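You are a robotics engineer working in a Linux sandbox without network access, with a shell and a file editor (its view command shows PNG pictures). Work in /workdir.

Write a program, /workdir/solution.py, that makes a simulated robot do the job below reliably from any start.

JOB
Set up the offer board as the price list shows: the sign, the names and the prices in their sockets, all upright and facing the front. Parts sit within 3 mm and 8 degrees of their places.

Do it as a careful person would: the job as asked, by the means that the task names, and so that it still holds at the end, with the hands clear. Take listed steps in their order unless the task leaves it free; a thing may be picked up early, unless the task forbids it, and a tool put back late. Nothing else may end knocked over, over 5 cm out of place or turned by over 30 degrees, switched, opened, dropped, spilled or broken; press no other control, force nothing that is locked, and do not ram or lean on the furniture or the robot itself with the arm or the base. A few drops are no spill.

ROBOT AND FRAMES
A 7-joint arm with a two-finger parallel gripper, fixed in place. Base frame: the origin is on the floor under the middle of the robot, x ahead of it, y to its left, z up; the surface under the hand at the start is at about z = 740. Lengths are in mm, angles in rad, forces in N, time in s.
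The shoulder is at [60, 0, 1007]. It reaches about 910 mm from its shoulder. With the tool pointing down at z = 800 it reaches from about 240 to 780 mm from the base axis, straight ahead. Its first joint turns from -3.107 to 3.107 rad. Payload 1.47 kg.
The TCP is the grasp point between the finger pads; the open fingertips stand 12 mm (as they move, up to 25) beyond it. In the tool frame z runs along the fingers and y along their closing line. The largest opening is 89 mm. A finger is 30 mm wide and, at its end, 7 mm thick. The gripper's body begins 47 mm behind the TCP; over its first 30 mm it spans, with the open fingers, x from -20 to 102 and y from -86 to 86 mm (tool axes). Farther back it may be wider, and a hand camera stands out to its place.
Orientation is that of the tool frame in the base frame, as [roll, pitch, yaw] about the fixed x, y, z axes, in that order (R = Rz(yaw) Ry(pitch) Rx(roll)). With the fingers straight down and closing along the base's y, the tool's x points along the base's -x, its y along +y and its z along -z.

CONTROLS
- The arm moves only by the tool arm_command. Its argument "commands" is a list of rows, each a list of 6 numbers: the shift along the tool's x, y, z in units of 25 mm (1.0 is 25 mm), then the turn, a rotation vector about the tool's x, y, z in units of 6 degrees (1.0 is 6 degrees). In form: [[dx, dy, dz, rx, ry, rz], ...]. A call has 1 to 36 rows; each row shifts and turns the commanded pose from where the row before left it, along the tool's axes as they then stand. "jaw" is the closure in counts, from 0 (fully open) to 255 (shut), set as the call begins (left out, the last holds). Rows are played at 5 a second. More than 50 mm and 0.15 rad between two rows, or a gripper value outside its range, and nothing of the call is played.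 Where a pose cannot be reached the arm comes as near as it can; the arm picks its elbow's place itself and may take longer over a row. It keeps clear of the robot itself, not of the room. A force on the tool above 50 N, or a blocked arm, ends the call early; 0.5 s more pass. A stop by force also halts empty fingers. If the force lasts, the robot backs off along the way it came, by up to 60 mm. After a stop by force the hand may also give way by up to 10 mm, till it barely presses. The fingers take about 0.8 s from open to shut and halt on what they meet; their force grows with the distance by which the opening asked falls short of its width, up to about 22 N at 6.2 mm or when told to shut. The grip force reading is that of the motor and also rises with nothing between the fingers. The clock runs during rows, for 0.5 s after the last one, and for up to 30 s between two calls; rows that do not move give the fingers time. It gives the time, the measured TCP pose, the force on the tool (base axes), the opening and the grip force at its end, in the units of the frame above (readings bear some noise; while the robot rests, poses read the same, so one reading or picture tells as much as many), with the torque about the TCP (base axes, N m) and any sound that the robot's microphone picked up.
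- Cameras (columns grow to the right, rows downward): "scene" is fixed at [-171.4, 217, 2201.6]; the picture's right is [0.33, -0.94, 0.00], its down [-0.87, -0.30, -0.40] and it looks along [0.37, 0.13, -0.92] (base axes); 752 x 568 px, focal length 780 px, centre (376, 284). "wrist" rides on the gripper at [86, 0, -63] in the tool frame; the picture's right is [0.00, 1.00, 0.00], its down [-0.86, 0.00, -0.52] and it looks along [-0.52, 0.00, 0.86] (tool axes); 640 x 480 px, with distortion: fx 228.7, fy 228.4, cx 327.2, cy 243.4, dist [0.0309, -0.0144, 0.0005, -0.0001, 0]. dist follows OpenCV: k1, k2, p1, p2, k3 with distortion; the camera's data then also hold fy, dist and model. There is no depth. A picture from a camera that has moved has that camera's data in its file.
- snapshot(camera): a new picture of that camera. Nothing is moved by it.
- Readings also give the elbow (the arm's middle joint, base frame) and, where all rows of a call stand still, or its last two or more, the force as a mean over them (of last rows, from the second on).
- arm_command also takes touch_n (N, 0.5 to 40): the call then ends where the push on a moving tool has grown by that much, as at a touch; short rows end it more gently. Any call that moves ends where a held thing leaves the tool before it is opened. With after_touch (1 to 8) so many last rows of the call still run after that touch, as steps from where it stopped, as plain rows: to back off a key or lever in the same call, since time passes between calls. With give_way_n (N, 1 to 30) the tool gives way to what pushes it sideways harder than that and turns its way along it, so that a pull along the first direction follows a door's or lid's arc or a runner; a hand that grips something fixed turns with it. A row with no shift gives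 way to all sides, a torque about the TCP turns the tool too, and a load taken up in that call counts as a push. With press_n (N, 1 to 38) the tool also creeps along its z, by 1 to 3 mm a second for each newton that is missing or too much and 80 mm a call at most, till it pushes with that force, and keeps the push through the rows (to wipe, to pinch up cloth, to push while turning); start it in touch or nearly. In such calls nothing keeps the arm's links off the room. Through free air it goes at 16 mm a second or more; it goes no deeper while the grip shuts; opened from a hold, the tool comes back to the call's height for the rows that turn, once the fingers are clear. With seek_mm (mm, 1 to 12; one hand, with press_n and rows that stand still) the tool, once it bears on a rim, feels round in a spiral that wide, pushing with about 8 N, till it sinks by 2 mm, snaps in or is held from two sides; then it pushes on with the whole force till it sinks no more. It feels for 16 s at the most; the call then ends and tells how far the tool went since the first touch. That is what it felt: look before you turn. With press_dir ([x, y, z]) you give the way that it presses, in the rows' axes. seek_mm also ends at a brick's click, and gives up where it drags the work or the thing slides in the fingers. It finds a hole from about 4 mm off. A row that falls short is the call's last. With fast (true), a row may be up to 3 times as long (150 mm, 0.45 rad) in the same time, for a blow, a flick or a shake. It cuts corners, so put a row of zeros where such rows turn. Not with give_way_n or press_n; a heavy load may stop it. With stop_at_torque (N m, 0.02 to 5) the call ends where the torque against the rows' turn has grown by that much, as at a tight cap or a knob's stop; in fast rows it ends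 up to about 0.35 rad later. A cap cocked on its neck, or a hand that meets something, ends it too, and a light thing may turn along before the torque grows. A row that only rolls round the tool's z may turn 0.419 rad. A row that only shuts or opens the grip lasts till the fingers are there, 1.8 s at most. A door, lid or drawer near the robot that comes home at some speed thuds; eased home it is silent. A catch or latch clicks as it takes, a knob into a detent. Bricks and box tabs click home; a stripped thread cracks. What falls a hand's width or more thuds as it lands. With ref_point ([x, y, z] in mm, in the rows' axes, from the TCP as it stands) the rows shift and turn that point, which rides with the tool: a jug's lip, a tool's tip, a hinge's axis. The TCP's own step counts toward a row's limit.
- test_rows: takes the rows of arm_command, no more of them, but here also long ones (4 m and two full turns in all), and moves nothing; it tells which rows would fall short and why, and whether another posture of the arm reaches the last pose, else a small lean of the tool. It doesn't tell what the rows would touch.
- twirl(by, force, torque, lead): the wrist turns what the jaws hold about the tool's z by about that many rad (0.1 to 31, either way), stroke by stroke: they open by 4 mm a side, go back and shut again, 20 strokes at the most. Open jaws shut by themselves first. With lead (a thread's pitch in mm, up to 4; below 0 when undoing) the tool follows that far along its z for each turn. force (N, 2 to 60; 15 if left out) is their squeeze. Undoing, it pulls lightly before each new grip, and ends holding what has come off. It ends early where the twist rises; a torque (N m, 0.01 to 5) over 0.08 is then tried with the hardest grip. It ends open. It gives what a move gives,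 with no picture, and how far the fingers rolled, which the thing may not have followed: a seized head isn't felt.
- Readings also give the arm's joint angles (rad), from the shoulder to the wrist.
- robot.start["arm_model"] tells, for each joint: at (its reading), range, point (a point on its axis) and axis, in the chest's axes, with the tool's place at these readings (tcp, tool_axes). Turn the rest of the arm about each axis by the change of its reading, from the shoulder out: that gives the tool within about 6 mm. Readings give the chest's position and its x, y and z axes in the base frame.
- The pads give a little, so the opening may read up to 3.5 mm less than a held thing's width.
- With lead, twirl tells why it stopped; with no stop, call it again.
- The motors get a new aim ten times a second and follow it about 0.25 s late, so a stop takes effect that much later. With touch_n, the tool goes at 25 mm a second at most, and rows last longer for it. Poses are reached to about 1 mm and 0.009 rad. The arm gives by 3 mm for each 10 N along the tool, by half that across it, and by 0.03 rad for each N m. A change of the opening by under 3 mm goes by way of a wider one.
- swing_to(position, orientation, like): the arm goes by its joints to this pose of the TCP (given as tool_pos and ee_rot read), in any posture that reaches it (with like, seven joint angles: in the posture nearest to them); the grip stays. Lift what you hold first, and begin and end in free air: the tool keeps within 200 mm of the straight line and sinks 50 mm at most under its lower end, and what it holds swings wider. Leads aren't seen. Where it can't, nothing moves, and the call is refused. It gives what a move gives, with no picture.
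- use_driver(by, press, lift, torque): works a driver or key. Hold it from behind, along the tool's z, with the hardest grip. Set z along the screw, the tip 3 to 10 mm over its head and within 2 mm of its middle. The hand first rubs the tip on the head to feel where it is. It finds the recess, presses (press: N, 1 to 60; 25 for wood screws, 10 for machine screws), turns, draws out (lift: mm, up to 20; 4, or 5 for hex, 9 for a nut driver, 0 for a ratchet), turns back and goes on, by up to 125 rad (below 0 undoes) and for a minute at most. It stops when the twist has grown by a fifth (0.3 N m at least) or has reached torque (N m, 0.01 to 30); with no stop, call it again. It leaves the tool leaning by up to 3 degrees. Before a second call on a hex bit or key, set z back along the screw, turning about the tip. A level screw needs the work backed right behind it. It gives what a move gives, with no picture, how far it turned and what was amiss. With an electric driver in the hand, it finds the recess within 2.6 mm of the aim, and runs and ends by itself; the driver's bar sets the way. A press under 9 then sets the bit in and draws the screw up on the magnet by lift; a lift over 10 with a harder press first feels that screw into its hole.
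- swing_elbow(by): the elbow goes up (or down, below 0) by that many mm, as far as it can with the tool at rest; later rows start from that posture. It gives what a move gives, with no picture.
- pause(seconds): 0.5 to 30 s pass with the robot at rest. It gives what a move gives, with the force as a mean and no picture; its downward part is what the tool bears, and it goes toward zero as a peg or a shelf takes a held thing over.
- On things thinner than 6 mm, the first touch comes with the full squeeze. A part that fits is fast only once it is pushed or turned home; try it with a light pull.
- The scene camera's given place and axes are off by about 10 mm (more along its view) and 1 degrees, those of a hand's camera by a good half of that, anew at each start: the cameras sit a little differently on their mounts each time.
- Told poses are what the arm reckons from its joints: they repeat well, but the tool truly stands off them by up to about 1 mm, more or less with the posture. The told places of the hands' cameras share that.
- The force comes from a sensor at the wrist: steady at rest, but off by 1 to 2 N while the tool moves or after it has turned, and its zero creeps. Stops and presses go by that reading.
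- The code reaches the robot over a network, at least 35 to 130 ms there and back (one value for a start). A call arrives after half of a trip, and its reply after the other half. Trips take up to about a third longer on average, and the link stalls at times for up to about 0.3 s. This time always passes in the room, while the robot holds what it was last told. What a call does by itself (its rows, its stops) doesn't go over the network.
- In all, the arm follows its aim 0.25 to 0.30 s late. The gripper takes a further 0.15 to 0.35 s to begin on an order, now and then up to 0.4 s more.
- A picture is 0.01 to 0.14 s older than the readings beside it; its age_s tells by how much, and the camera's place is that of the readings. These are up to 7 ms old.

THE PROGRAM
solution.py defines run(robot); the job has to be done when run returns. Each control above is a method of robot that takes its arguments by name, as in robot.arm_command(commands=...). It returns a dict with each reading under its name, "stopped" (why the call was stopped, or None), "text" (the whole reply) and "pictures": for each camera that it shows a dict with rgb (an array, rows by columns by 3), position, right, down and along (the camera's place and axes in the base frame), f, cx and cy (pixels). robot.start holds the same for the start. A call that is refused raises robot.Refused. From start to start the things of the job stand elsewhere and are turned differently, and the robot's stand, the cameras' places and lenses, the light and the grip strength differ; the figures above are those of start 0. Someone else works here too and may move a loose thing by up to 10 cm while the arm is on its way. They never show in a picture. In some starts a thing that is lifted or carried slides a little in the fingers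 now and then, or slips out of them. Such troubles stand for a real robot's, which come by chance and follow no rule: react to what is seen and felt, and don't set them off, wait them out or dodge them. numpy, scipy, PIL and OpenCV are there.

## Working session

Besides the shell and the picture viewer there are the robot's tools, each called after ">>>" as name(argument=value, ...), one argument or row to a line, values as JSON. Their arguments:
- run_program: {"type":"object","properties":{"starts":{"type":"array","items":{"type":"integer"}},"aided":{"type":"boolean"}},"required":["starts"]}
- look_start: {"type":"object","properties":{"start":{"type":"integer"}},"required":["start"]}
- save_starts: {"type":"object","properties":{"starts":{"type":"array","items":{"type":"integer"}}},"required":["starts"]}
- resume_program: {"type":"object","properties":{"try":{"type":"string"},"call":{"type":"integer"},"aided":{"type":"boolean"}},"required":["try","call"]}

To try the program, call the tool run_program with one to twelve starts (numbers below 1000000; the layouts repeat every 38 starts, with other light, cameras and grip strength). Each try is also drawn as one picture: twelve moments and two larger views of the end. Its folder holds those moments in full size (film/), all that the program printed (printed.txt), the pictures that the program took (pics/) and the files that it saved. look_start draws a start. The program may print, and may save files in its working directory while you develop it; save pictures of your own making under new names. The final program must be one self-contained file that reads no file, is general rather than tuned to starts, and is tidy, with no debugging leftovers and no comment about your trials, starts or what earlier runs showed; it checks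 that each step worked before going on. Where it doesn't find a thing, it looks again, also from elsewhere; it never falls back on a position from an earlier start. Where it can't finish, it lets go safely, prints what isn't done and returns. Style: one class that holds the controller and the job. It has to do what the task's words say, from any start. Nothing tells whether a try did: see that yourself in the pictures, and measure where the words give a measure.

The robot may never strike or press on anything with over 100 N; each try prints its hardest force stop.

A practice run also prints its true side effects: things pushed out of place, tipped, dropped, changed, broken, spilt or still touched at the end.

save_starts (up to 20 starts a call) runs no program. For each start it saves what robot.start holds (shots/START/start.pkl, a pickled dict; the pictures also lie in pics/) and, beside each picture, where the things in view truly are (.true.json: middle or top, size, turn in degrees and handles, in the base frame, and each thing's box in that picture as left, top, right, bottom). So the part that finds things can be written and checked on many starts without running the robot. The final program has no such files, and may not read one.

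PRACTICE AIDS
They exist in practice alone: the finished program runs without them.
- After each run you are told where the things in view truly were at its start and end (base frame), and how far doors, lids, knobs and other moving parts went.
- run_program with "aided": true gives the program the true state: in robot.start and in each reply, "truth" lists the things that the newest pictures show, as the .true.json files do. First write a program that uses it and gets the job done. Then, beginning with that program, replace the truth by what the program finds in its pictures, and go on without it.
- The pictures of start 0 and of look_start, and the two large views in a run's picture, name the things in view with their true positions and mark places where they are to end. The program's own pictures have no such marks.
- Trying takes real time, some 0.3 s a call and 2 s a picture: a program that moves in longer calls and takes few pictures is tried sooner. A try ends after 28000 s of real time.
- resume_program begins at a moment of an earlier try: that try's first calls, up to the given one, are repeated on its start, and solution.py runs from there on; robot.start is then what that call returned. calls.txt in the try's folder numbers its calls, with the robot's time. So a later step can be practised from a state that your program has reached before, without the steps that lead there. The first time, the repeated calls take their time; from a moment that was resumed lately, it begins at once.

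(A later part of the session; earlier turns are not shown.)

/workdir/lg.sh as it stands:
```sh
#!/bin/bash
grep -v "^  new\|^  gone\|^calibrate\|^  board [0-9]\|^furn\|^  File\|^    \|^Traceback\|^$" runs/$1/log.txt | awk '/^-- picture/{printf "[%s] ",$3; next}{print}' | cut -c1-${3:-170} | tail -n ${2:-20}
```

```bash
cd /workdir; python ver.py 025; for s in 76 77 88 65 71; do echo "== $s"; ./lg.sh 025_start$s 900 | grep -B1 -A7 "to None" | grep -v "^--" | head -24; done
```

```text
025_start65 ok [1.7 1. ] {'probed': 3, 'examine': 4, 'move [': 17}
025_start71 ok [1.9 1. ] {'MISHAP': 1, 'probed': 9, 'pinpoint': 2, 'examine': 4, 'move [': 15}
025_start76 ok [1.3 1. ] {'probed': 4, 'pinpoint': 1, 'examine': 9, 'board searched': 1, 'move [': 14}
025_start77 ok [1.1 0. ] {'MISHAP': 1, 'probed': 3, 'pinpoint': 4, 'examine': 6, 'move [': 14}
025_start86 ok [1.5 1. ] {'pinpoint': 1, 'examine': 5, 'move [': 13}
025_start88 ok [1.2 1. ] {'probed': 17, 'pinpoint': 2, 'examine': 6, 'move [': 14}
== 76
[12] serve 0 SUGAR [348 662 759|yaw -23 up -0.00 -0.00 1.00]
[13] move [347 658 788|yaw -23 up -0.00 -0.21 -0.98] open 44 to None [171 610 763|yaw 80 up 0.00 0.00 1.00] grip [ 0.  0. 30.]
picked 19.6 18.0
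[14]   hold 0.61 [ 0.7 -0.6  2.5] 0.4
  lowered -0.8 [1.9 0.7]
serve 0 SUGAR [172 612 762|yaw 80 up 0.00 0.00 1.00]
[15] move [173 612 785|yaw 80 up -0.00 0.00 -1.00] open 36 to 0  grip [ 0.  0. 22.]
picked 17.9 18.0
[16]   hold 0.92 [ 0.6  0.3 -1.9] 0.3
== 77
[10] serve 0 SUGAR [507 649 758|yaw 3 up -0.00 -0.00 1.00]
[11] move [553 646 779|yaw -1 up 0.16 -0.41 -0.90] open 55 to None [119 617 762|yaw 40 up 0.00 0.00 1.00] grip [44.9  0.  21.8]
picked 17.9 18.0
[12]   hold 0.73 [-1.7  0.3  3.1] 4.4
  lowered 31.3 [ 3.1 -0.3]
MISHAP something is in the way where the part is to be put down [156 648 815|yaw 39 up 0.10 -0.00 -1.00] 
[13]   hold 0.57 [-0.   0.3 -0.9] 1.0
  lowered 21.8 [2.2 0.2]
[14] [15] [16] [17]   pinpoint name [138 608 763|yaw 134 up -0.00 0.00 -1.00] 0.9 0.27
== 88
[12] serve 0 SUGAR [470 676 758|yaw -161 up 0.00 0.00 1.00]
[13] move [498 679 779|yaw 15 up 0.16 -0.41 -0.90] open 55 to None [503 317 762|yaw -144 up 0.00 0.00 1.00] grip [-26.4   0.   21.8]
picked 17.8 18.0
[14]   hold 0.86 [-0.   0.3 -1.8] 0.4
  lowered 1.5 [0.3 0.2]
serve 0 SUGAR [503 317 763|yaw -144 up -0.00 0.00 1.00]
[15] move [503 316 784|yaw 36 up -0.00 0.00 -1.00] open 36 to 0  grip [-0.  0. 22.]
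picked 17.8 18.0
[16]   hold 0.69 [-1.   0.9 -1. ] 0.3
== 65
[10] serve 0 SUGAR [377 692 758|yaw -72 up 0.00 -0.00 1.00]
[11] move [383 673 780|yaw 108 up 0.17 -0.00 -0.98] open 26 to None [259 508 758|yaw -111 up 0.00 0.00 1.00] grip [18.6  0.  21.8]
picked 18.1 18.0
[12]   hold 0.99 [0.  0.3 0.8] 0.1
  lowered -0.2 [0.2 0.2]
serve 0 SUGAR [259 508 758|yaw -111 up -0.00 -0.00 1.00]
[13] move [259 510 784|yaw 69 up -0.17 0.00 -0.98] open 36 to 0  grip [-2.6  0.  25.8]
picked 18.1 18.0
[14]   hold 0.96 [-1.7 -0.5 -0.4] 0.5
[16] serve 1 3 [722 431 758|yaw 55 up -0.00 -0.00 1.00]
[17] move [711 435 775|yaw -39 up 0.33 -0.21 -0.92] open 53 to None [238 489 758|yaw 70 up 0.00 0.00 1.00] grip [ 0.  11.1 17. ]
picked 25.9 26.0
[18]   hold 0.89 [ 0.5 -0.7  0.4] 0.3
  lowered -1.7 [-0.7 -1. ]
serve 1 3 [238 490 757|yaw 70 up 0.00 -0.00 1.00]
[19] move [238 489 781|yaw 70 up -0.00 -0.00 -1.00] open 36 to 1  grip [ 0.  0. 22.]
picked 18.1 18.0
[20]   hold 0.97 [-0.   0.1  0.2] 0.5
serve 11 5 [256 335 758|yaw -133 up 0.00 0.00 1.00]
[53] move [256 336 773|yaw -44 up -0.00 0.00 -1.00] open 44 to None [217 469 758|yaw 72 up 0.00 0.00 1.00] grip [ 0.   0.  14.9]
picked 25.9 26.0
[54]   hold 0.85 [-0.7 -0.   0.1] 0.3
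  lowered 0.0 [0.4 0.5]
serve 11 5 [217 470 759|yaw 72 up -0.00 -0.00 1.00]
== 71
serve 4 OYSTER SAUCE [299 732 759|yaw -40 up -0.00 0.00 1.00]
[30] move [309 720 785|yaw -40 up -0.00 -0.21 -0.98] open 44 to None [171 610 763|yaw 35 up 0.00 0.00 1.00] grip [16.  0. 26.]
picked 18.1 18.0
[31]   hold 0.88 [-1.2  0.6 -0.1] 0.8
  lowered -0.3 [ 0.5 -0.5]
serve 4 OYSTER SAUCE [171 611 762|yaw 35 up -0.00 -0.00 1.00]
[32] move [171 610 785|yaw 35 up -0.00 -0.00 -1.00] open 36 to 4  grip [ 0.  0. 22.]
picked 18.1 18.0
[33]   hold 0.85 [ 1.2  0.2 -0.7] 0.2
```

```bash
cd /workdir && wc -l src/*.py && cat src/30_grips.py
```

```text
    63 src/00_head.py
    28 src/02_glyphs.py
   146 src/10_geo.py
   185 src/20_img.py
    66 src/22_board.py
   170 src/24_parts.py
    88 src/26_furn.py
    39 src/30_grips.py
  1202 src/40_job.py
  1987 total


# ---------------------------------------------------------------- ways to hold a part

@functools.lru_cache(None)
def all_grips(kind):
    """Poses of the tool in a part's frame, the width between the pads, and a cost that is low for a firm grip."""
    half, poses, widths, costs = HALF[kind], [], [], []
    for axis in np.flatnonzero(half < 30):
        width, first, second = 2 * half[axis], np.eye(3)[axis - 1], np.eye(3)[axis - 2]
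        steps = [np.unique(np.r_[0, [way * (h - inset) for inset in (-5.5, -3.5, 0, 3, 7, 11, 15, 28, 50) if inset < h for way in (-1, 1)]])
                 for h in half[[axis - 1, axis - 2]]]
        middles = grid(*steps) @ [first, second]
        pad = grid(np.linspace(-13, 13, 7), [0], np.linspace(-13, 9, 7))
        for side, angle in itertools.product((-1, 1), range(0, 360, 10)):
            closing = side * np.eye(3)[axis]
            axes = np.array([np.cross(closing, first), closing, first]).T @ turn(Y, angle)
            overlap = (abs(middles[:, None] + pad @ axes.T) < half).all(2).mean(1)
            tools = pose(middles - (fingertip(width) - 10) * axes[:, 2], axes)
            keep = (overlap > 0.22) & (clearance(tools, hand_boxes(width)[10:], [(np.eye(4), half)]) > 4)
            poses.append(tools[keep])
            widths.append(np.full(keep.sum(), width))
            costs.append(2 * np.maximum(0.65 - overlap[keep], 0) + np.linalg.norm(middles[keep] * (1, 1, 0.3), axis=1) / 30)
    return Record(poses=np.concatenate(poses), widths=np.concatenate(widths), costs=np.concatenate(costs))


def grip_costs(kind, frame, floor):
    """What each grip costs at a part that rests on a floor: infinite if the fingers cannot come at it that way."""
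    grips = all_grips(kind)
    tools = frame @ grips.poses
    tilt = np.degrees(np.arctan2(tools[:, 2, 0], -tools[:, 2, 2]))
    room = tools[:, 2, 3] + fingertip(grips.widths) * tools[:, 2, 2] - 15 * abs(tools[:, 2, 0]) - floor
    cost = abs(tilt) / 40 + np.maximum(6 - room, 0) / 6
    return np.where((abs(tools[:, 2, 1]) < 0.6) & (tilt > -62) & (tilt < 72) & (room > 2.5), cost, np.inf)


def backed(tools, distance):
    """The poses from which the hand comes to the given ones: partly from behind, partly from above."""
    return shifted(tools, distance * unit(Z - tools[..., :3, 2]))
```

```bash
cd /workdir && cat src/00_head.py && cat build.py && cat t57.py
```

```text
"""Sets up the offer board as the price list shows.

The hand camera is calibrated on the board, reads the list and finds the parts. Each part is then
stood upright if need be, carried to its socket, lined up by sight and set in by touch.
Lengths are in mm. A pose is a 4 x 4 matrix; a thing's own frame has its front towards -y.
"""
import base64
import contextlib
import functools
import itertools
from types import SimpleNamespace as Record

import cv2
import numpy as np
from scipy.optimize import least_squares
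from scipy.spatial.transform import Rotation

TABLE_Z = 740.0
SHOULDER = np.array([60.0, 0, 1007])
MAST = np.array([-105.0, 110])
CAMERA = np.array([86.0, 0, -63])
OPEN = 88.8
SKEWS = ([(0, 0)], [(0, 12), (0, -12), (15, 0), (-15, 0), (0, 24), (0, -24), (28, 0), (-28, 0)], [(40, 0), (-40, 0)])
WRIST_REACH = 715.0
STRETCHED, FOLDED, TWISTED = 0.55, 2.8, 1.5
TRAY_FLOOR, TRAY_RIM = 4.0, 12.0
HALF = {"digit": np.array([13.0, 9, 18]), "name": np.array([44.0, 9, 18]), "sign": np.array([80.0, 7, 28])}
NAMES = ("SOY SAUCE", "OYSTER SAUCE", "SUGAR", "VINEGAR")
LABELS = {"digit": tuple("0123456789"), "name": NAMES, "sign": ("SPECIAL OFFER",)}

# The board: its steps as (front, back, height), and its sockets as (kind, x, y, rim height, depth),
# row by row from the lowest step, the sign's last.
BOARD_HALF_WIDTH = 130.0
STEPS = ((-101, -43, 15.7), (-43, 15, 47.8), (15, 73, 79.9), (73, 101, 116.0))
SOCKETS = tuple((kind, x, front + 20, top, 7.0) for front, _, top in STEPS[:3]
                for kind, x in (("name", -74), ("digit", 12), ("digit", 64), ("digit", 104))
                ) + (("sign", 0, 87, 116.0, 10.0),)
PEGS = tuple((38, front + 13, top + 3.5) for front, _, top in STEPS[:3])
PLAY, CHAMFER = 0.6, 1.8
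SEATED = 3.0
PROBES = 1.7 * np.array([(0, 0), (1, 0), (-1, 0), (0, 1), (0, -1), (1, 1), (-1, -1), (1, -1), (-1, 1)])
ROUNDING = 0.3

# The price list leans back on its stand. Its fields as (x, y, half width, half height), from the middle of its foot.
SHEET_LEAN, SHEET_HALF_WIDTH, SHEET_HEIGHT = 30.0, 210.0, 300.0
FIELDS = tuple((x, y, half, 26.0) for y in (76.6, 132.8, 188.6)
               for x, half in ((-95.3, 83.0), (26.4, 22.5), (98.4, 22.5), (153.4, 22.5)))
TRAYS = {"grey": (125.0, 105.0), "green": (100.0, 140.0)}
BASKET = (148.0, 215.0, 85.0)

X, Y, Z = np.eye(3)
UPRIGHT, FLAT, ON_END = np.eye(3), np.array([X, -Z, Y]), np.array([Z, Y, -X])
RESTS = (UPRIGHT, ON_END, ON_END.T, FLAT.T, FLAT)
FLIPS = tuple(np.diag(signs) for signs in ((1.0, 1, 1, 1), (1.0, -1, -1, 1), (-1.0, 1, -1, 1), (-1.0, -1, 1, 1)))

# Where the lettering stands on a face or a field of the list: its greatest width and height and how far above
# the middle, then the same and the strength of a bar (the underline, or the Chinese name).
LAYOUTS = {("digit", "top"): (20, 11.8, 1.9, (13, 2, -6.7, 1.0)), ("digit", "front"): (22, 23.5, 4, None),
           ("name", "top"): (75.1, 11.45, 0, None), ("name", "front"): (74.8, 9.75, -3.45, (27, 12.5, 9.4, 0.6)),
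           ("sign", "front"): (138.5, 25.5, 6, None),
           ("digit", "list"): (40, 40.5, 0, None), ("name", "list"): (143.5, 24, 0, None)}
PRINTED = 18.0
CORNERS = np.array(list(itertools.product((-1.0, 1.0), repeat=3)))
import glob,sys,re
src=''.join(open(f).read() for f in sorted(glob.glob('/workdir/src/*.py')))
if len(sys.argv)>1 and sys.argv[1]=='final': src=''.join(l for l in src.splitlines(True) if not l.rstrip().endswith('# DEV'))
else: src+=open('/workdir/dev.py').read()
if len(sys.argv)>2:
    src+='\n'+open(sys.argv[2]).read()
    import pickle
    R=[]
    for a in sys.argv[3:]:
        run,pic=a.split(':'); calls=pickle.load(open(f'/workdir/runs/{run}/calls.pkl','rb'))[1]
        i=[i for i,c in enumerate(calls) if c[0]=='snapshot'][int(pic)-1]
        while 'tool_pos' not in calls[i][2]: i-=1
        R.append((run,int(pic),{k:calls[i][2][k] for k in ('time','tool_pos')})); print('resume',run,'at call',i+1)
    if R: src+='\nRESUME=%r\n'%R
open('/workdir/solution.py','w').write(src)
compile(src,'solution.py','exec')
from t54 import *
W=worlds()
def desc(J,p,s):
    o=''
    for k in range(5):
        m=J.plan(p,s)
        if m is None: return o+'FAIL'
        d=np.degrees(Rotation.from_matrix(m.tool[:3,:3]@(p.pose@m.grip)[:3,:3].T).as_rotvec())
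        t=lambda t: round(np.degrees(np.arctan2(t[2,0],-t[2,2])))
        o+=f'({t(m.tool)},{t(m.target@m.grip)} w{m.width:.0f}/{m.opening:.0f}'+(f' turn{d[2]:.0f}' if abs(d[2])>1 else '')+(f' roll{np.hypot(*d[:2]):.0f}' if np.hypot(*d[:2])>1 else '')+(f' lean{57*m.target[2,1]:.1f}' if m.socket is not None and abs(m.target[2,1])>.005 else '')+')'
        p.pose=m.target
        if m.socket is not None: return o
    return o+'LOOP'
for L in map(int,sys.argv[1:]) if sys.argv[1:] else sorted(W):
    J=make(W[L]); out=[]; t0=time.time()
    for s,w in enumerate(WANT):
        c=[p for p in J.parts if p.label==w and p.socket is None]
        if not c: out.append(w+':none'); continue
        p=c[0]; o=desc(J,p,s); J.seat(p,s)
        if any(k in o for k in ('turn','roll','lean','FAIL','LOOP')): out.append(w[:3]+':'+o)
    if out: print(L,round(time.time()-t0),' '.join(out),flush=True)
```

```bash
cd /workdir && sed -n 1,420p src/40_job.py
```

```text
# ---------------------------------------------------------------- the controller and the job

class OfferBoardJob:
    def __init__(self, robot):
        self.robot = robot
        self.reading = robot.start
        self.opening = OPEN
        self.held = None
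        self.mount, self.calibrated, self.wood = np.eye(4), False, None
        self.table_z = TABLE_Z
        self.board = self.stand = self.basket = None
        self.trays, self.parts, self.views = [], [], []
        self.strays, self.misses, self.last_seen = [], [], {}
        self.wanted = [None] * len(SOCKETS)

    # ------------------------------------------------------------ the arm

    @property
    def tool(self):
        return pose(self.reading["tool_pos"], Rotation.from_euler("xyz", self.reading["ee_rot"]).as_matrix())

    def forward(self, angles):
        """For rows of joint angles: the tool's pose, and a point on each joint's axis with that axis."""
        model, chest = self.robot.start["arm_model"], np.array(self.robot.start["chest position"])
        axes, shift, points, ways = np.tile(np.eye(3), (len(angles), 1, 1)), 0, [], []
        for point, way, change in zip(model["point"] + chest, unit(np.array(model["axis"])), (angles - model["at"]).T):
            points.append(axes @ point + shift)
            ways.append(axes @ way)
            axes = Rotation.from_rotvec(ways[-1] * change[:, None]).as_matrix() @ axes
            shift = points[-1] - axes @ point
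        tool_axes_at_start = Rotation.from_matrix(np.array(model["tool_axes"]).T).as_matrix()
        return pose(axes @ (model["tcp"] + chest) + shift, axes @ tool_axes_at_start), np.stack(points, 1), np.stack(ways, 1)

    def inverse(self, tools):
        """Joint angles with the elbow up for poses of the tool, and whether they reach those with room to spare."""
        azimuth = np.radians(heading(tools[:, :3, 3] - 200 * tools[:, :3, 2] - SHOULDER))
        angles, free = np.tile([0, 0.3, 0, 1.7, 0, 1.1, 0], (len(tools), 1)), [0, 1, 3, 4, 5, 6]
        angles[:, 0], angles[:, 6] = azimuth, azimuth - np.radians(heading(tools[:, :3, 1]) + 90)
        for _ in range(25):
            reached, points, ways = self.forward(angles)
            error = np.c_[(tools - reached)[:, :3, 3] / 300,
                          Rotation.from_matrix(tools[:, :3, :3] @ np.swapaxes(reached[:, :3, :3], 1, 2)).as_rotvec()]
            if abs(error).max() < 1e-3:
                break
            slopes = np.concatenate([np.cross(ways, reached[:, None, :3, 3] - points) / 300, ways], 2)[:, free]
            step = np.linalg.solve(slopes @ np.swapaxes(slopes, 1, 2) + 1e-3 * np.eye(6), slopes @ error[..., None])[..., 0]
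            angles[:, free] += step / np.maximum(1, abs(step).max(1) / 0.4)[:, None]
        angles[:, 6] = (angles[:, 6] + np.pi) % (2 * np.pi) - np.pi
        low, high = np.array(self.robot.start["arm_model"]["range"]).T
        within = ((angles > low + 0.1) & (angles < high - 0.1)).all(1) & (angles[:, 3] > STRETCHED) & (angles[:, 3] < FOLDED)
        clear = np.linalg.norm(np.stack([points[:, 5], tools[:, :3, 3]])[..., :2] - MAST, axis=2).min(0) > 190
        return angles, within & clear & (abs(error).max(1) < 3e-3)

    def reachable(self, tools, obstacles):
        """Which poses the arm reaches with its forearm and wrist clear of the obstacles, and the joint angles."""
        angles, good = self.inverse(tools)
        points = self.forward(angles)[1]
        limb = np.stack([(points[:, 3] + points[:, 5]) / 2, points[:, 5], points[:, 6]], 1)
        for frame, half in obstacles:
            good &= box_distance(limb, frame, half).min(1) > 65
        return good, angles

    def carried(self, opening=None):
        """The hand and what it holds, as boxes in the tool's frame. A part may slide down by half its height."""
        if self.held is not None:
            half = HALF[self.held.kind]
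            return hand_boxes(self.held.width) + [(shifted(self.held.in_hand, slide * Z), half) for slide in (0, half[2])]
        return hand_boxes(self.opening if opening is None else opening)

    def rows_through(self, waypoints, stride=40.0):
        rows, here = [], self.tool
        for goal in waypoints:
            step = step_between(here, goal)
            count = int(max(np.linalg.norm(step[:3]) / stride, np.linalg.norm(step[3:]) / 0.14)) + 1
            poses = [nudged(here, step * k / count) for k in range(count + 1)]
            rows += [(step_between(a, b) / np.repeat((25, np.radians(6)), 3)).tolist() for a, b in zip(poses, poses[1:])]
            here = goal
        return rows

    def play(self, rows, **options):
        """Plays rows and tells whether a touch ended them. Anything else that stops the arm is a mishap."""
        for first in range(0, len(rows), 36):
            self.reading = self.robot.arm_command(commands=rows[first:first + 36], **options)
            stopped = self.reading["stopped"] or ""
            if self.held is not None and (self.reading["grip_width"] < self.held.width - 6 or "left the tool" in stopped):
                self.strays.append((self.held.kind, self.tool[:3, 3]))
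                self.held = None
                raise RuntimeError("the part slipped out of the fingers")
            if stopped and "touch_n" not in options:
                raise RuntimeError(f"the arm was stopped: {stopped}")
            if stopped:
                return True
        return False

    def move(self, *waypoints, stride=40.0, **options):
        return self.play(self.rows_through(waypoints, stride), **options)

    def set_opening(self, opening):
        if abs(opening - self.opening) > 0.5:
            still = 2 + int(abs(opening - self.reading["grip_width"]) / 25)
            self.opening = opening
            self.play([[0.0] * 6] * still, jaw=int(np.clip(round((OPEN - opening) / 0.347), 0, 255)))

    def route(self, goal, angles):
        """Waypoints to a pose: up, across as low as is safe for what stands about, and down, all within easy reach."""
        start, now = self.tool, np.array(self.reading["joint angles"])
        count = int(max(abs(angles - now).max() / 0.11, apart(start, goal)[0] / 30)) + 2
        path = self.forward(np.linspace(now, angles, count))[0]
        path[:, 2, 3] = np.linspace(start[2, 3], goal[2, 3], count)
        path[0], path[-1] = start, goal
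        obstacles, carried = self.obstacles() + self.airspace(), self.carried()
        for _ in range(15):
            low = np.arange(count)
            while len(low):
                low = low[(clearance(path[low], carried, obstacles) < 15) & (path[low, 2, 3] < self.table_z + 480)]
                path[low, 2, 3] += 10
            heights = path[:, 2, 3]
            path[:, 2, 3] = np.minimum(np.maximum.accumulate(heights), np.maximum.accumulate(heights[::-1])[::-1])
            elbow = self.inverse(path)[0][:, 3]
            outward = 1.0 * (elbow > FOLDED + 0.05) - (elbow < STRETCHED + 0.15)
            if not outward.any():
                break
            path[:, :3, 3] += 12 * outward[:, None] * unit((path[:, :3, 3] - SHOULDER) * (1, 1, 0))
        heights = path[:, 2, 3].copy()
        path[:, 2, 3] = np.maximum.reduce([heights, np.r_[heights[1:], 0].clip(None, heights + 12), np.r_[0, heights[:-1]].clip(None, heights + 12)])
        return path

    def playable(self, rows):
        return "would fall short" not in self.robot.test_rows(commands=rows)

    def travel(self, goal, descend=True):
        """Goes to a pose, or stays above it at a height that is safe for the way there."""
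        angles, good = self.inverse(goal[None])
        for attempt in range(3 if good[0] else 0):
            if attempt or (self.held is None and abs(self.reading["joint angles"][2]) > TWISTED):
                self.untangle()
            path = self.route(goal, angles[0])
            end = goal if descend else path[-1]
            rows = self.rows_through([path[0], *path, path[-1], end, end])
            while rows and self.playable(rows[:36]):
                self.play(rows[:36])
                rows = rows[36:]
            if not rows:
                return
        self.misses.append(goal)
        raise RuntimeError("there is no way to a pose")

    def untangle(self):
        """Brings the arm into an easy posture, high over the table."""
        self.log("UNTANGLE", np.array(self.reading["joint angles"]))  # DEV
        rise = self.rows_through([shifted(self.tool, max(self.table_z + 280 - self.tool[2, 3], 0) * Z)])
        if self.playable(rise):
            self.play(rise)
        for azimuth in np.clip(heading(self.tool[:3, 3] - SHOULDER) + np.array([0, -35, 35]), -45, 65):
            for radius, tilt in ((430, 0), (540, 30), (330, 0)):
                with contextlib.suppress(self.robot.Refused):
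                    return self.swing(pose(polar(radius, azimuth, self.table_z + 420), tool_axes(azimuth, tilt)))

    def missed(self, tools):
        """How often each pose has been aimed for in vain since a part was last taken."""
        return sum((differences(tools, miss) < 15 for miss in self.misses), np.zeros(len(tools)))

    def swing(self, goal):
        low, high = np.array(self.robot.start["arm_model"]["range"]).T
        self.reading = self.robot.swing_to(position=goal[:3, 3].tolist(),
                                           orientation=Rotation.from_matrix(goal[:3, :3]).as_euler("xyz").tolist(),
                                           like=np.clip(self.inverse(goal[None])[0][0], low, high).tolist())
        if self.reading["stopped"]:
            raise RuntimeError(f"the arm was stopped: {self.reading['stopped']}")

    # ------------------------------------------------------------ what stands on the table

    def furniture(self):
        """The board, the price list and the basket, as boxes."""
        boxes = [] if self.board is None else board_boxes(self.board)
        if self.stand is not None:
            boxes += [box(self.stand @ SHEET, (-SHEET_HALF_WIDTH - 3, -3, -12), (SHEET_HALF_WIDTH + 3, SHEET_HEIGHT + 3, 3)),
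                      box(self.stand, (-SHEET_HALF_WIDTH, 60, 0), (SHEET_HALF_WIDTH, 190, 100))]
        if self.basket is not None:
            x, y, z = BASKET
            boxes += [box(self.basket, (-x - 2, -y - 2, 0), (x + 2, y + 2, z + 3)),
                      box(self.basket, (25 - x, 25 - y, 0), (x - 25, y - 25, z + 55))]
        return boxes

    def part_boxes(self, but=None):
        return [(part.pose, HALF[part.kind]) for part in self.parts if part is not but]

    def obstacles(self, but=None):
        boxes = [box(pose(self.table_z * Z), (-1500, -1500, -50), (1500, 1500, 0))] + self.furniture() + self.part_boxes(but)
        boxes += [] if self.board is None else peg_boxes(self.board)
        for tray in self.trays:
            x, y = tray.half
            boxes.append(box(tray.pose, (-x, -y, 0), (x, y, TRAY_FLOOR)))
            for side in (-1, 1):
                boxes += [box(tray.pose, (side * x, -y, 0), (side * (x - 5), y, TRAY_RIM)),
                          box(tray.pose, (-x, side * y, 0), (x, side * (y - 5), TRAY_RIM))]
        return boxes

    def raised(self, but=None):
        """The obstacles that stand up from the table and from the floors of the trays."""
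        return [(frame, half) for frame, half in self.obstacles(but)[1:] if half[2] > TRAY_FLOOR / 2]

    def airspace(self):
        """Room that a travelling hand keeps out of, as things may have been moved since they were seen."""
        boxes = [box(pose(self.table_z * Z), (-1500, -1500, 0), (1500, 1500, 48))]
        if self.board is not None:
            boxes.append(box(self.board, (-BOARD_HALF_WIDTH - 50, -120, 0), (BOARD_HALF_WIDTH + 50, 150, STEPS[3][2])))
        return boxes

    @staticmethod
    def room_for(kind, frames, boxes):
        """The least gap between a part, at one pose or at each of several, and the boxes."""
        return clearance(frames.reshape(-1, 4, 4), [(np.eye(4), HALF[kind])], boxes).reshape(frames.shape[:-2])

    def ground(self, point):
        """The height of the table or the tray at a place."""
        inside = any((abs(apply(np.linalg.inv(tray.pose), point)[:2]) < tray.half).all() for tray in self.trays)
        return self.table_z + TRAY_FLOOR * inside

    def inland(self, points):
        """How far places lie inside the outline of all the known things, and so surely on the table."""
        things = np.concatenate([apply(frame, CORNERS * half) for frame, half in self.obstacles()[1:]])
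        hull = cv2.convexHull(things[:, :2].astype(np.float32))
        return np.array([cv2.pointPolygonTest(hull, (float(x), float(y)), True) for x, y, _ in points])

    def socket_pose(self, socket, board=None):
        kind, x, y, top, depth = SOCKETS[socket]
        return (self.board if board is None else board) @ pose((x, y, top - depth + HALF[kind][2]))

    def entry_pose(self, socket, board=None):
        """How a part goes into its socket: at the end of the arm's reach it leans towards the robot, as the play allows."""
        kind, *_, depth = SOCKETS[socket]
        seat, pivot = self.socket_pose(socket, board), pose((depth / 2 - HALF[kind][2]) * Z)
        way = seat[:3, 3] + 350 * Z - SHOULDER
        lean = np.clip((np.linalg.norm(way) - WRIST_REACH) / 5, 0, 7) * round(unit(way * (1, 1, 0)) @ seat[:3, 1])
        return seat @ pivot @ pose(axes=turn(X, lean)) @ np.linalg.inv(pivot)

    def seated(self, socket):
        return next((part for part in self.parts if part.socket == socket), None)

    # ------------------------------------------------------------ seeing

    def snapshot(self):
        view = make_view(self.robot.snapshot(camera="wrist")["pictures"]["wrist"], self.tool, self.reading["grip_width"])
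        self.keep_state()  # DEV
        self.aim_view(view)
        return view

    def aim_view(self, view):
        """Gives the view the camera's calibrated pose and masks the hand."""
        view.pose = view.told @ self.mount
        hand = hand_boxes(view.opening, view.tool)[:10] + [box(view.tool, (-26, -51, -53), (28, 51, -47))]
        view.valid = view.framed & ~cover(view, hand, 1.5 if self.calibrated else 8)

    def look(self, kinds=("sign", "name", "digit")):
        """Takes a picture and brings the board and the parts up to date with it."""
        view = self.snapshot()
        view.maps = colours(view, wood_tint(view, self.wood))
        view.board = self.track_board(view)
        for kind in kinds:
            self.track_parts(view, kind)
        return view

    def hiders(self, view, but=None):
        held = [] if self.held is None else [(view.tool @ self.held.in_hand, HALF[self.held.kind] + 3)]
        return self.part_boxes(but) + held

    def vantage(self, point, way, distance):
        """A pose from which the camera sees a point from a given side, or None."""
        azimuth = heading(point - SHOULDER)
        axes = np.array([tool_axes(azimuth + yaw, tilt) for yaw in range(-150, 151, 30) for tilt in (-15, 0, 15, 30, 45, 60)])
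        tools = pose(point + distance * unit(way) - axes @ CAMERA, axes)
        sight = -unit(way) @ axes
        inward, aside = np.degrees(np.arctan2(-sight[:, 0], sight[:, 2])), np.degrees(np.arcsin(sight[:, 1]))
        obstacles = self.obstacles() + self.airspace()
        good, angles = self.reachable(tools, obstacles)
        good &= (inward > -2) & (inward < 32) & (abs(aside) < 36) & (clearance(tools, self.carried(OPEN), obstacles) > 15)
        cost = abs(angles - self.reading["joint angles"]).sum(1) + abs(angles[:, 6]) / 2 + np.hypot(inward - 20, aside) / 20
        cost += 5 * self.missed(tools)
        return tools[np.where(good, cost, np.inf).argmin()] if good.any() else None

    def look_at(self, point, way, distance, **options):
        """Looks at a point from a given side, or from higher up and nearer the robot if that cannot be done."""
        homeward = unit((SHOULDER - point) * (1, 1, 0))
        for extra, drawn in ((0, 0), (40, 0), (40, 0.3), (90, 0.3), (90, 0.7), (160, 0.7), (220, 1.5)):
            tool = self.vantage(point, unit(way) + drawn * (homeward + Z), distance + extra)
            if tool is not None:
                self.travel(tool)
                return self.look(**options)
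        raise RuntimeError("there is no place to look from")

    def overview(self):
        """A view of the whole board, which is searched for anew if it is not where it was."""
        for aside in (0, 0.5, -0.5):
            view = self.look_at(apply(self.board, (0, -20, 58)), self.board[:3, :3] @ (aside, -0.3, 1), 300 + 200 * abs(aside))
            if view.board is None:
                view.board = self.locate_board(view)
                self.move_board(self.board if view.board is None else view.board)
            if view.board is not None:
                return view
        raise RuntimeError("the offer board is lost from sight")

    # ------------------------------------------------------------ seeing the board

    def search_board(self, view, middle, reach, yaws):
        light = np.log(cv2.GaussianBlur(view.rgb.max(2), (0, 0), 1.0) + 4.0) - 4
        held = self.hiders(view)[len(self.parts):]
        image = np.dstack([np.ones_like(light), light, light ** 2]) * (view.valid & ~cover(view, held))[..., None]
        filled = {part.socket for part in self.parts}
        return sweep(lambda points: sample(image, project(view, points)), board_pattern(filled), board_score,
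                     (*middle[:2], self.table_z), reach, 5, yaws)

    def fit_board(self, view, start, spread, reaches):
        """Fits the board, with the parts that are seated in it, to a view."""
        hiders = self.hiders(view)[len(self.parts):] + [
            (part.pose if part.socket is None else self.socket_pose(part.socket, start), HALF[part.kind]) for part in self.parts]

        def edges_of(_, frame):
            groups = [board_edges(view, frame, hiders)] + [
                part_edges(view, self.socket_pose(part.socket, frame), part.kind, hiders + board_boxes(frame))
                for part in self.parts if part.socket is not None]
            return Record(**{key: np.concatenate([vars(group)[key] for group in groups]) for key in vars(groups[0])})

        return fit_pose(start, [view], [shade(view)], edges_of, spread, reaches)

    def locate_board(self, view, near=None):
        """The board's pose in one view, searched for widely, or None."""
        if near is None:
            _, x, y, yaw = self.search_board(view, on_level(view, (320, 170), self.table_z)[0], 380, range(0, 360, 6))
        else:
            _, x, y, yaw = self.search_board(view, near[:3, 3], 140, heading(near[:3, 0]) + np.arange(-48, 49, 4))
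        _, x, y, yaw = self.search_board(view, (x, y), 15, yaw + np.arange(-6, 6.1, 1.5))
        lean = 0.002 if self.calibrated else 0.01
        board, support, count = self.fit_board(view, level_pose(x, y, self.table_z, yaw),
                                               (10, 10, 1 if self.calibrated else 10, lean, lean, 0.1), (7, 7, 5, 4, 3, 2, 1.5))
        return board if support > 0.6 and count > 80 else None

    def track_board(self, view):
        """The board's pose as this view shows it, or None. If it has been moved, the parts in it go along."""
        if len(board_edges(view, self.board, self.hiders(view)).points) < 40:
            return None
        board, support, _ = self.fit_board(view, self.board, (3, 3, 1, 0.002, 0.002, 0.02), (5, 4, 3, 2, 1.5))
        self.log("  board", round(support, 2), _, step_between(self.board, board) * [1, 1, 1, 57, 57, 57])  # DEV
        if support < 0.6:
            board = self.locate_board(view, self.board)
            self.log("  board searched", board if board is None else step_between(self.board, board) * [1, 1, 1, 57, 57, 57])  # DEV
            if board is None:
                return None
        overhead = np.linalg.norm((view.pose - board)[:2, 3]) < 220
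        if overhead or apart(board, self.board)[0] > 8:
            self.move_board(board)
        return board

    def move_board(self, board):
        """Takes the board to be at a new pose, with the parts that are on it."""
        riders = [(part, np.linalg.inv(self.board) @ part.pose) for part in self.parts if self.over_board(part.pose[:3, 3])]
        self.board = level_pose(*board[:2, 3], self.table_z, heading(board[:3, 0]))
        for part, place in riders:
            part.pose = self.board @ place

    def over_board(self, point):
        return (abs(apply(np.linalg.inv(self.board), point)[:2]) < (BOARD_HALF_WIDTH, STEPS[3][1])).all()

    def calibrate(self, sightings):
        """Finds the camera's true place on the hand from (view, pose of the board in it). Tells whether they agree."""
        targets = []
        for view, board in sightings:
            edges = board_edges(view, board, [])
            offset, contrast, slope = match_edges(view, shade(view), edges, 1.5)
            local, seen = (apply(np.linalg.inv(frame), edges.points) for frame in (board, view.pose))
            weight = np.sqrt(edge_weights(offset, contrast, 1.5) * 100 / len(offset))
            targets.append((view.told, local, seen, slope @ view.pose[:3, :3], offset, weight))
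        start = level_pose(*sightings[-1][1][:2, 3], self.table_z, heading(sightings[-1][1][:3, 0]))

        def misfit(values):
            board, errors = nudged(start, np.r_[values[6:9], 0, 0, values[9]]), []
            for told, local, seen, slope, offset, weight in targets:
                moved = apply(np.linalg.inv(told @ nudged(self.mount, values)) @ board, local)
                errors.append((np.sum((moved * seen[:, 2:] / moved[:, 2:] - seen) * slope, 1) - offset) * weight)
            return np.r_[np.concatenate(errors), values[8] * 1.5, values[:6] / (10, 10, 10, 0.01, 0.01, 0.01)]

        fit = least_squares(misfit, np.zeros(10), x_scale="jac")
        self.log("calibrate", len(sightings), np.sqrt(np.mean(fit.fun ** 2)).round(2), fit.x[:6] * [1, 1, 1, 1e3, 1e3, 1e3])  # DEV
        if np.sqrt(np.mean(fit.fun ** 2)) > 0.35:
            return False
        self.mount, self.calibrated = nudged(self.mount, fit.x), True
        self.board = nudged(start, np.r_[fit.x[6:9], 0, 0, fit.x[9]])
        self.table_z = self.board[2, 3]
        return True

    # ------------------------------------------------------------ seeing the parts

    @staticmethod
    def share_in_sight(view, frame, kind, hiders):
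        points = apply(frame, PART_EDGES[kind][:, 0] * 0.8)
        points = points[points[:, 2] >= frame[2, 3]]
        return np.mean(in_sight(view, points) & ~screened(points, view.pose[:3, 3], hiders))

    def fit_part(self, view, kind, start, hiders):
        """Fits a resting part to a view. Gives the pose, a score of nearly 2 at best, and the support of its edges."""
        up = abs(start[2, :3])
        start = shifted(start, (self.ground(start[:3, 3]) + up @ HALF[kind] - start[2, 3]) * Z)
        frame, support, _ = fit_pose(start, [view], [view.plain], lambda _, frame: part_edges(view, frame, kind, hiders),
                                     np.r_[6 - 5.7 * up, 0.003 + 0.2 * up], (4, 3, 2, 2, 1.5))
        return levelled(frame), support + outline_scores(view, view.image, kind, frame[:3, :3], frame[None, :3, 3])[0], support

    def note(self, part, view, frame, score, hiders):
        """Adds a sighting to what is known of a part: its pose, its label and which way round it is."""
        frame = min((frame @ flip for flip in FLIPS), key=lambda other: apart(part.pose, other)[1])
        distance = np.linalg.norm((frame - view.pose)[:3, 3])
        moved = apart(part.pose, frame)[0] > 5
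        if moved or distance < 1.3 * part.distance:
            part.pose, part.distance = frame, distance
        part.score = score if moved else max(score, part.score)
        if score > 1.3:
            part.votes += read_part(view, frame, part.kind, hiders)
        votes = part.votes + 0.1 * np.array([[(part.pose @ flip)[2, 2]] for flip in FLIPS])
        flip, label = np.unravel_index(votes.argmax(), votes.shape)
```

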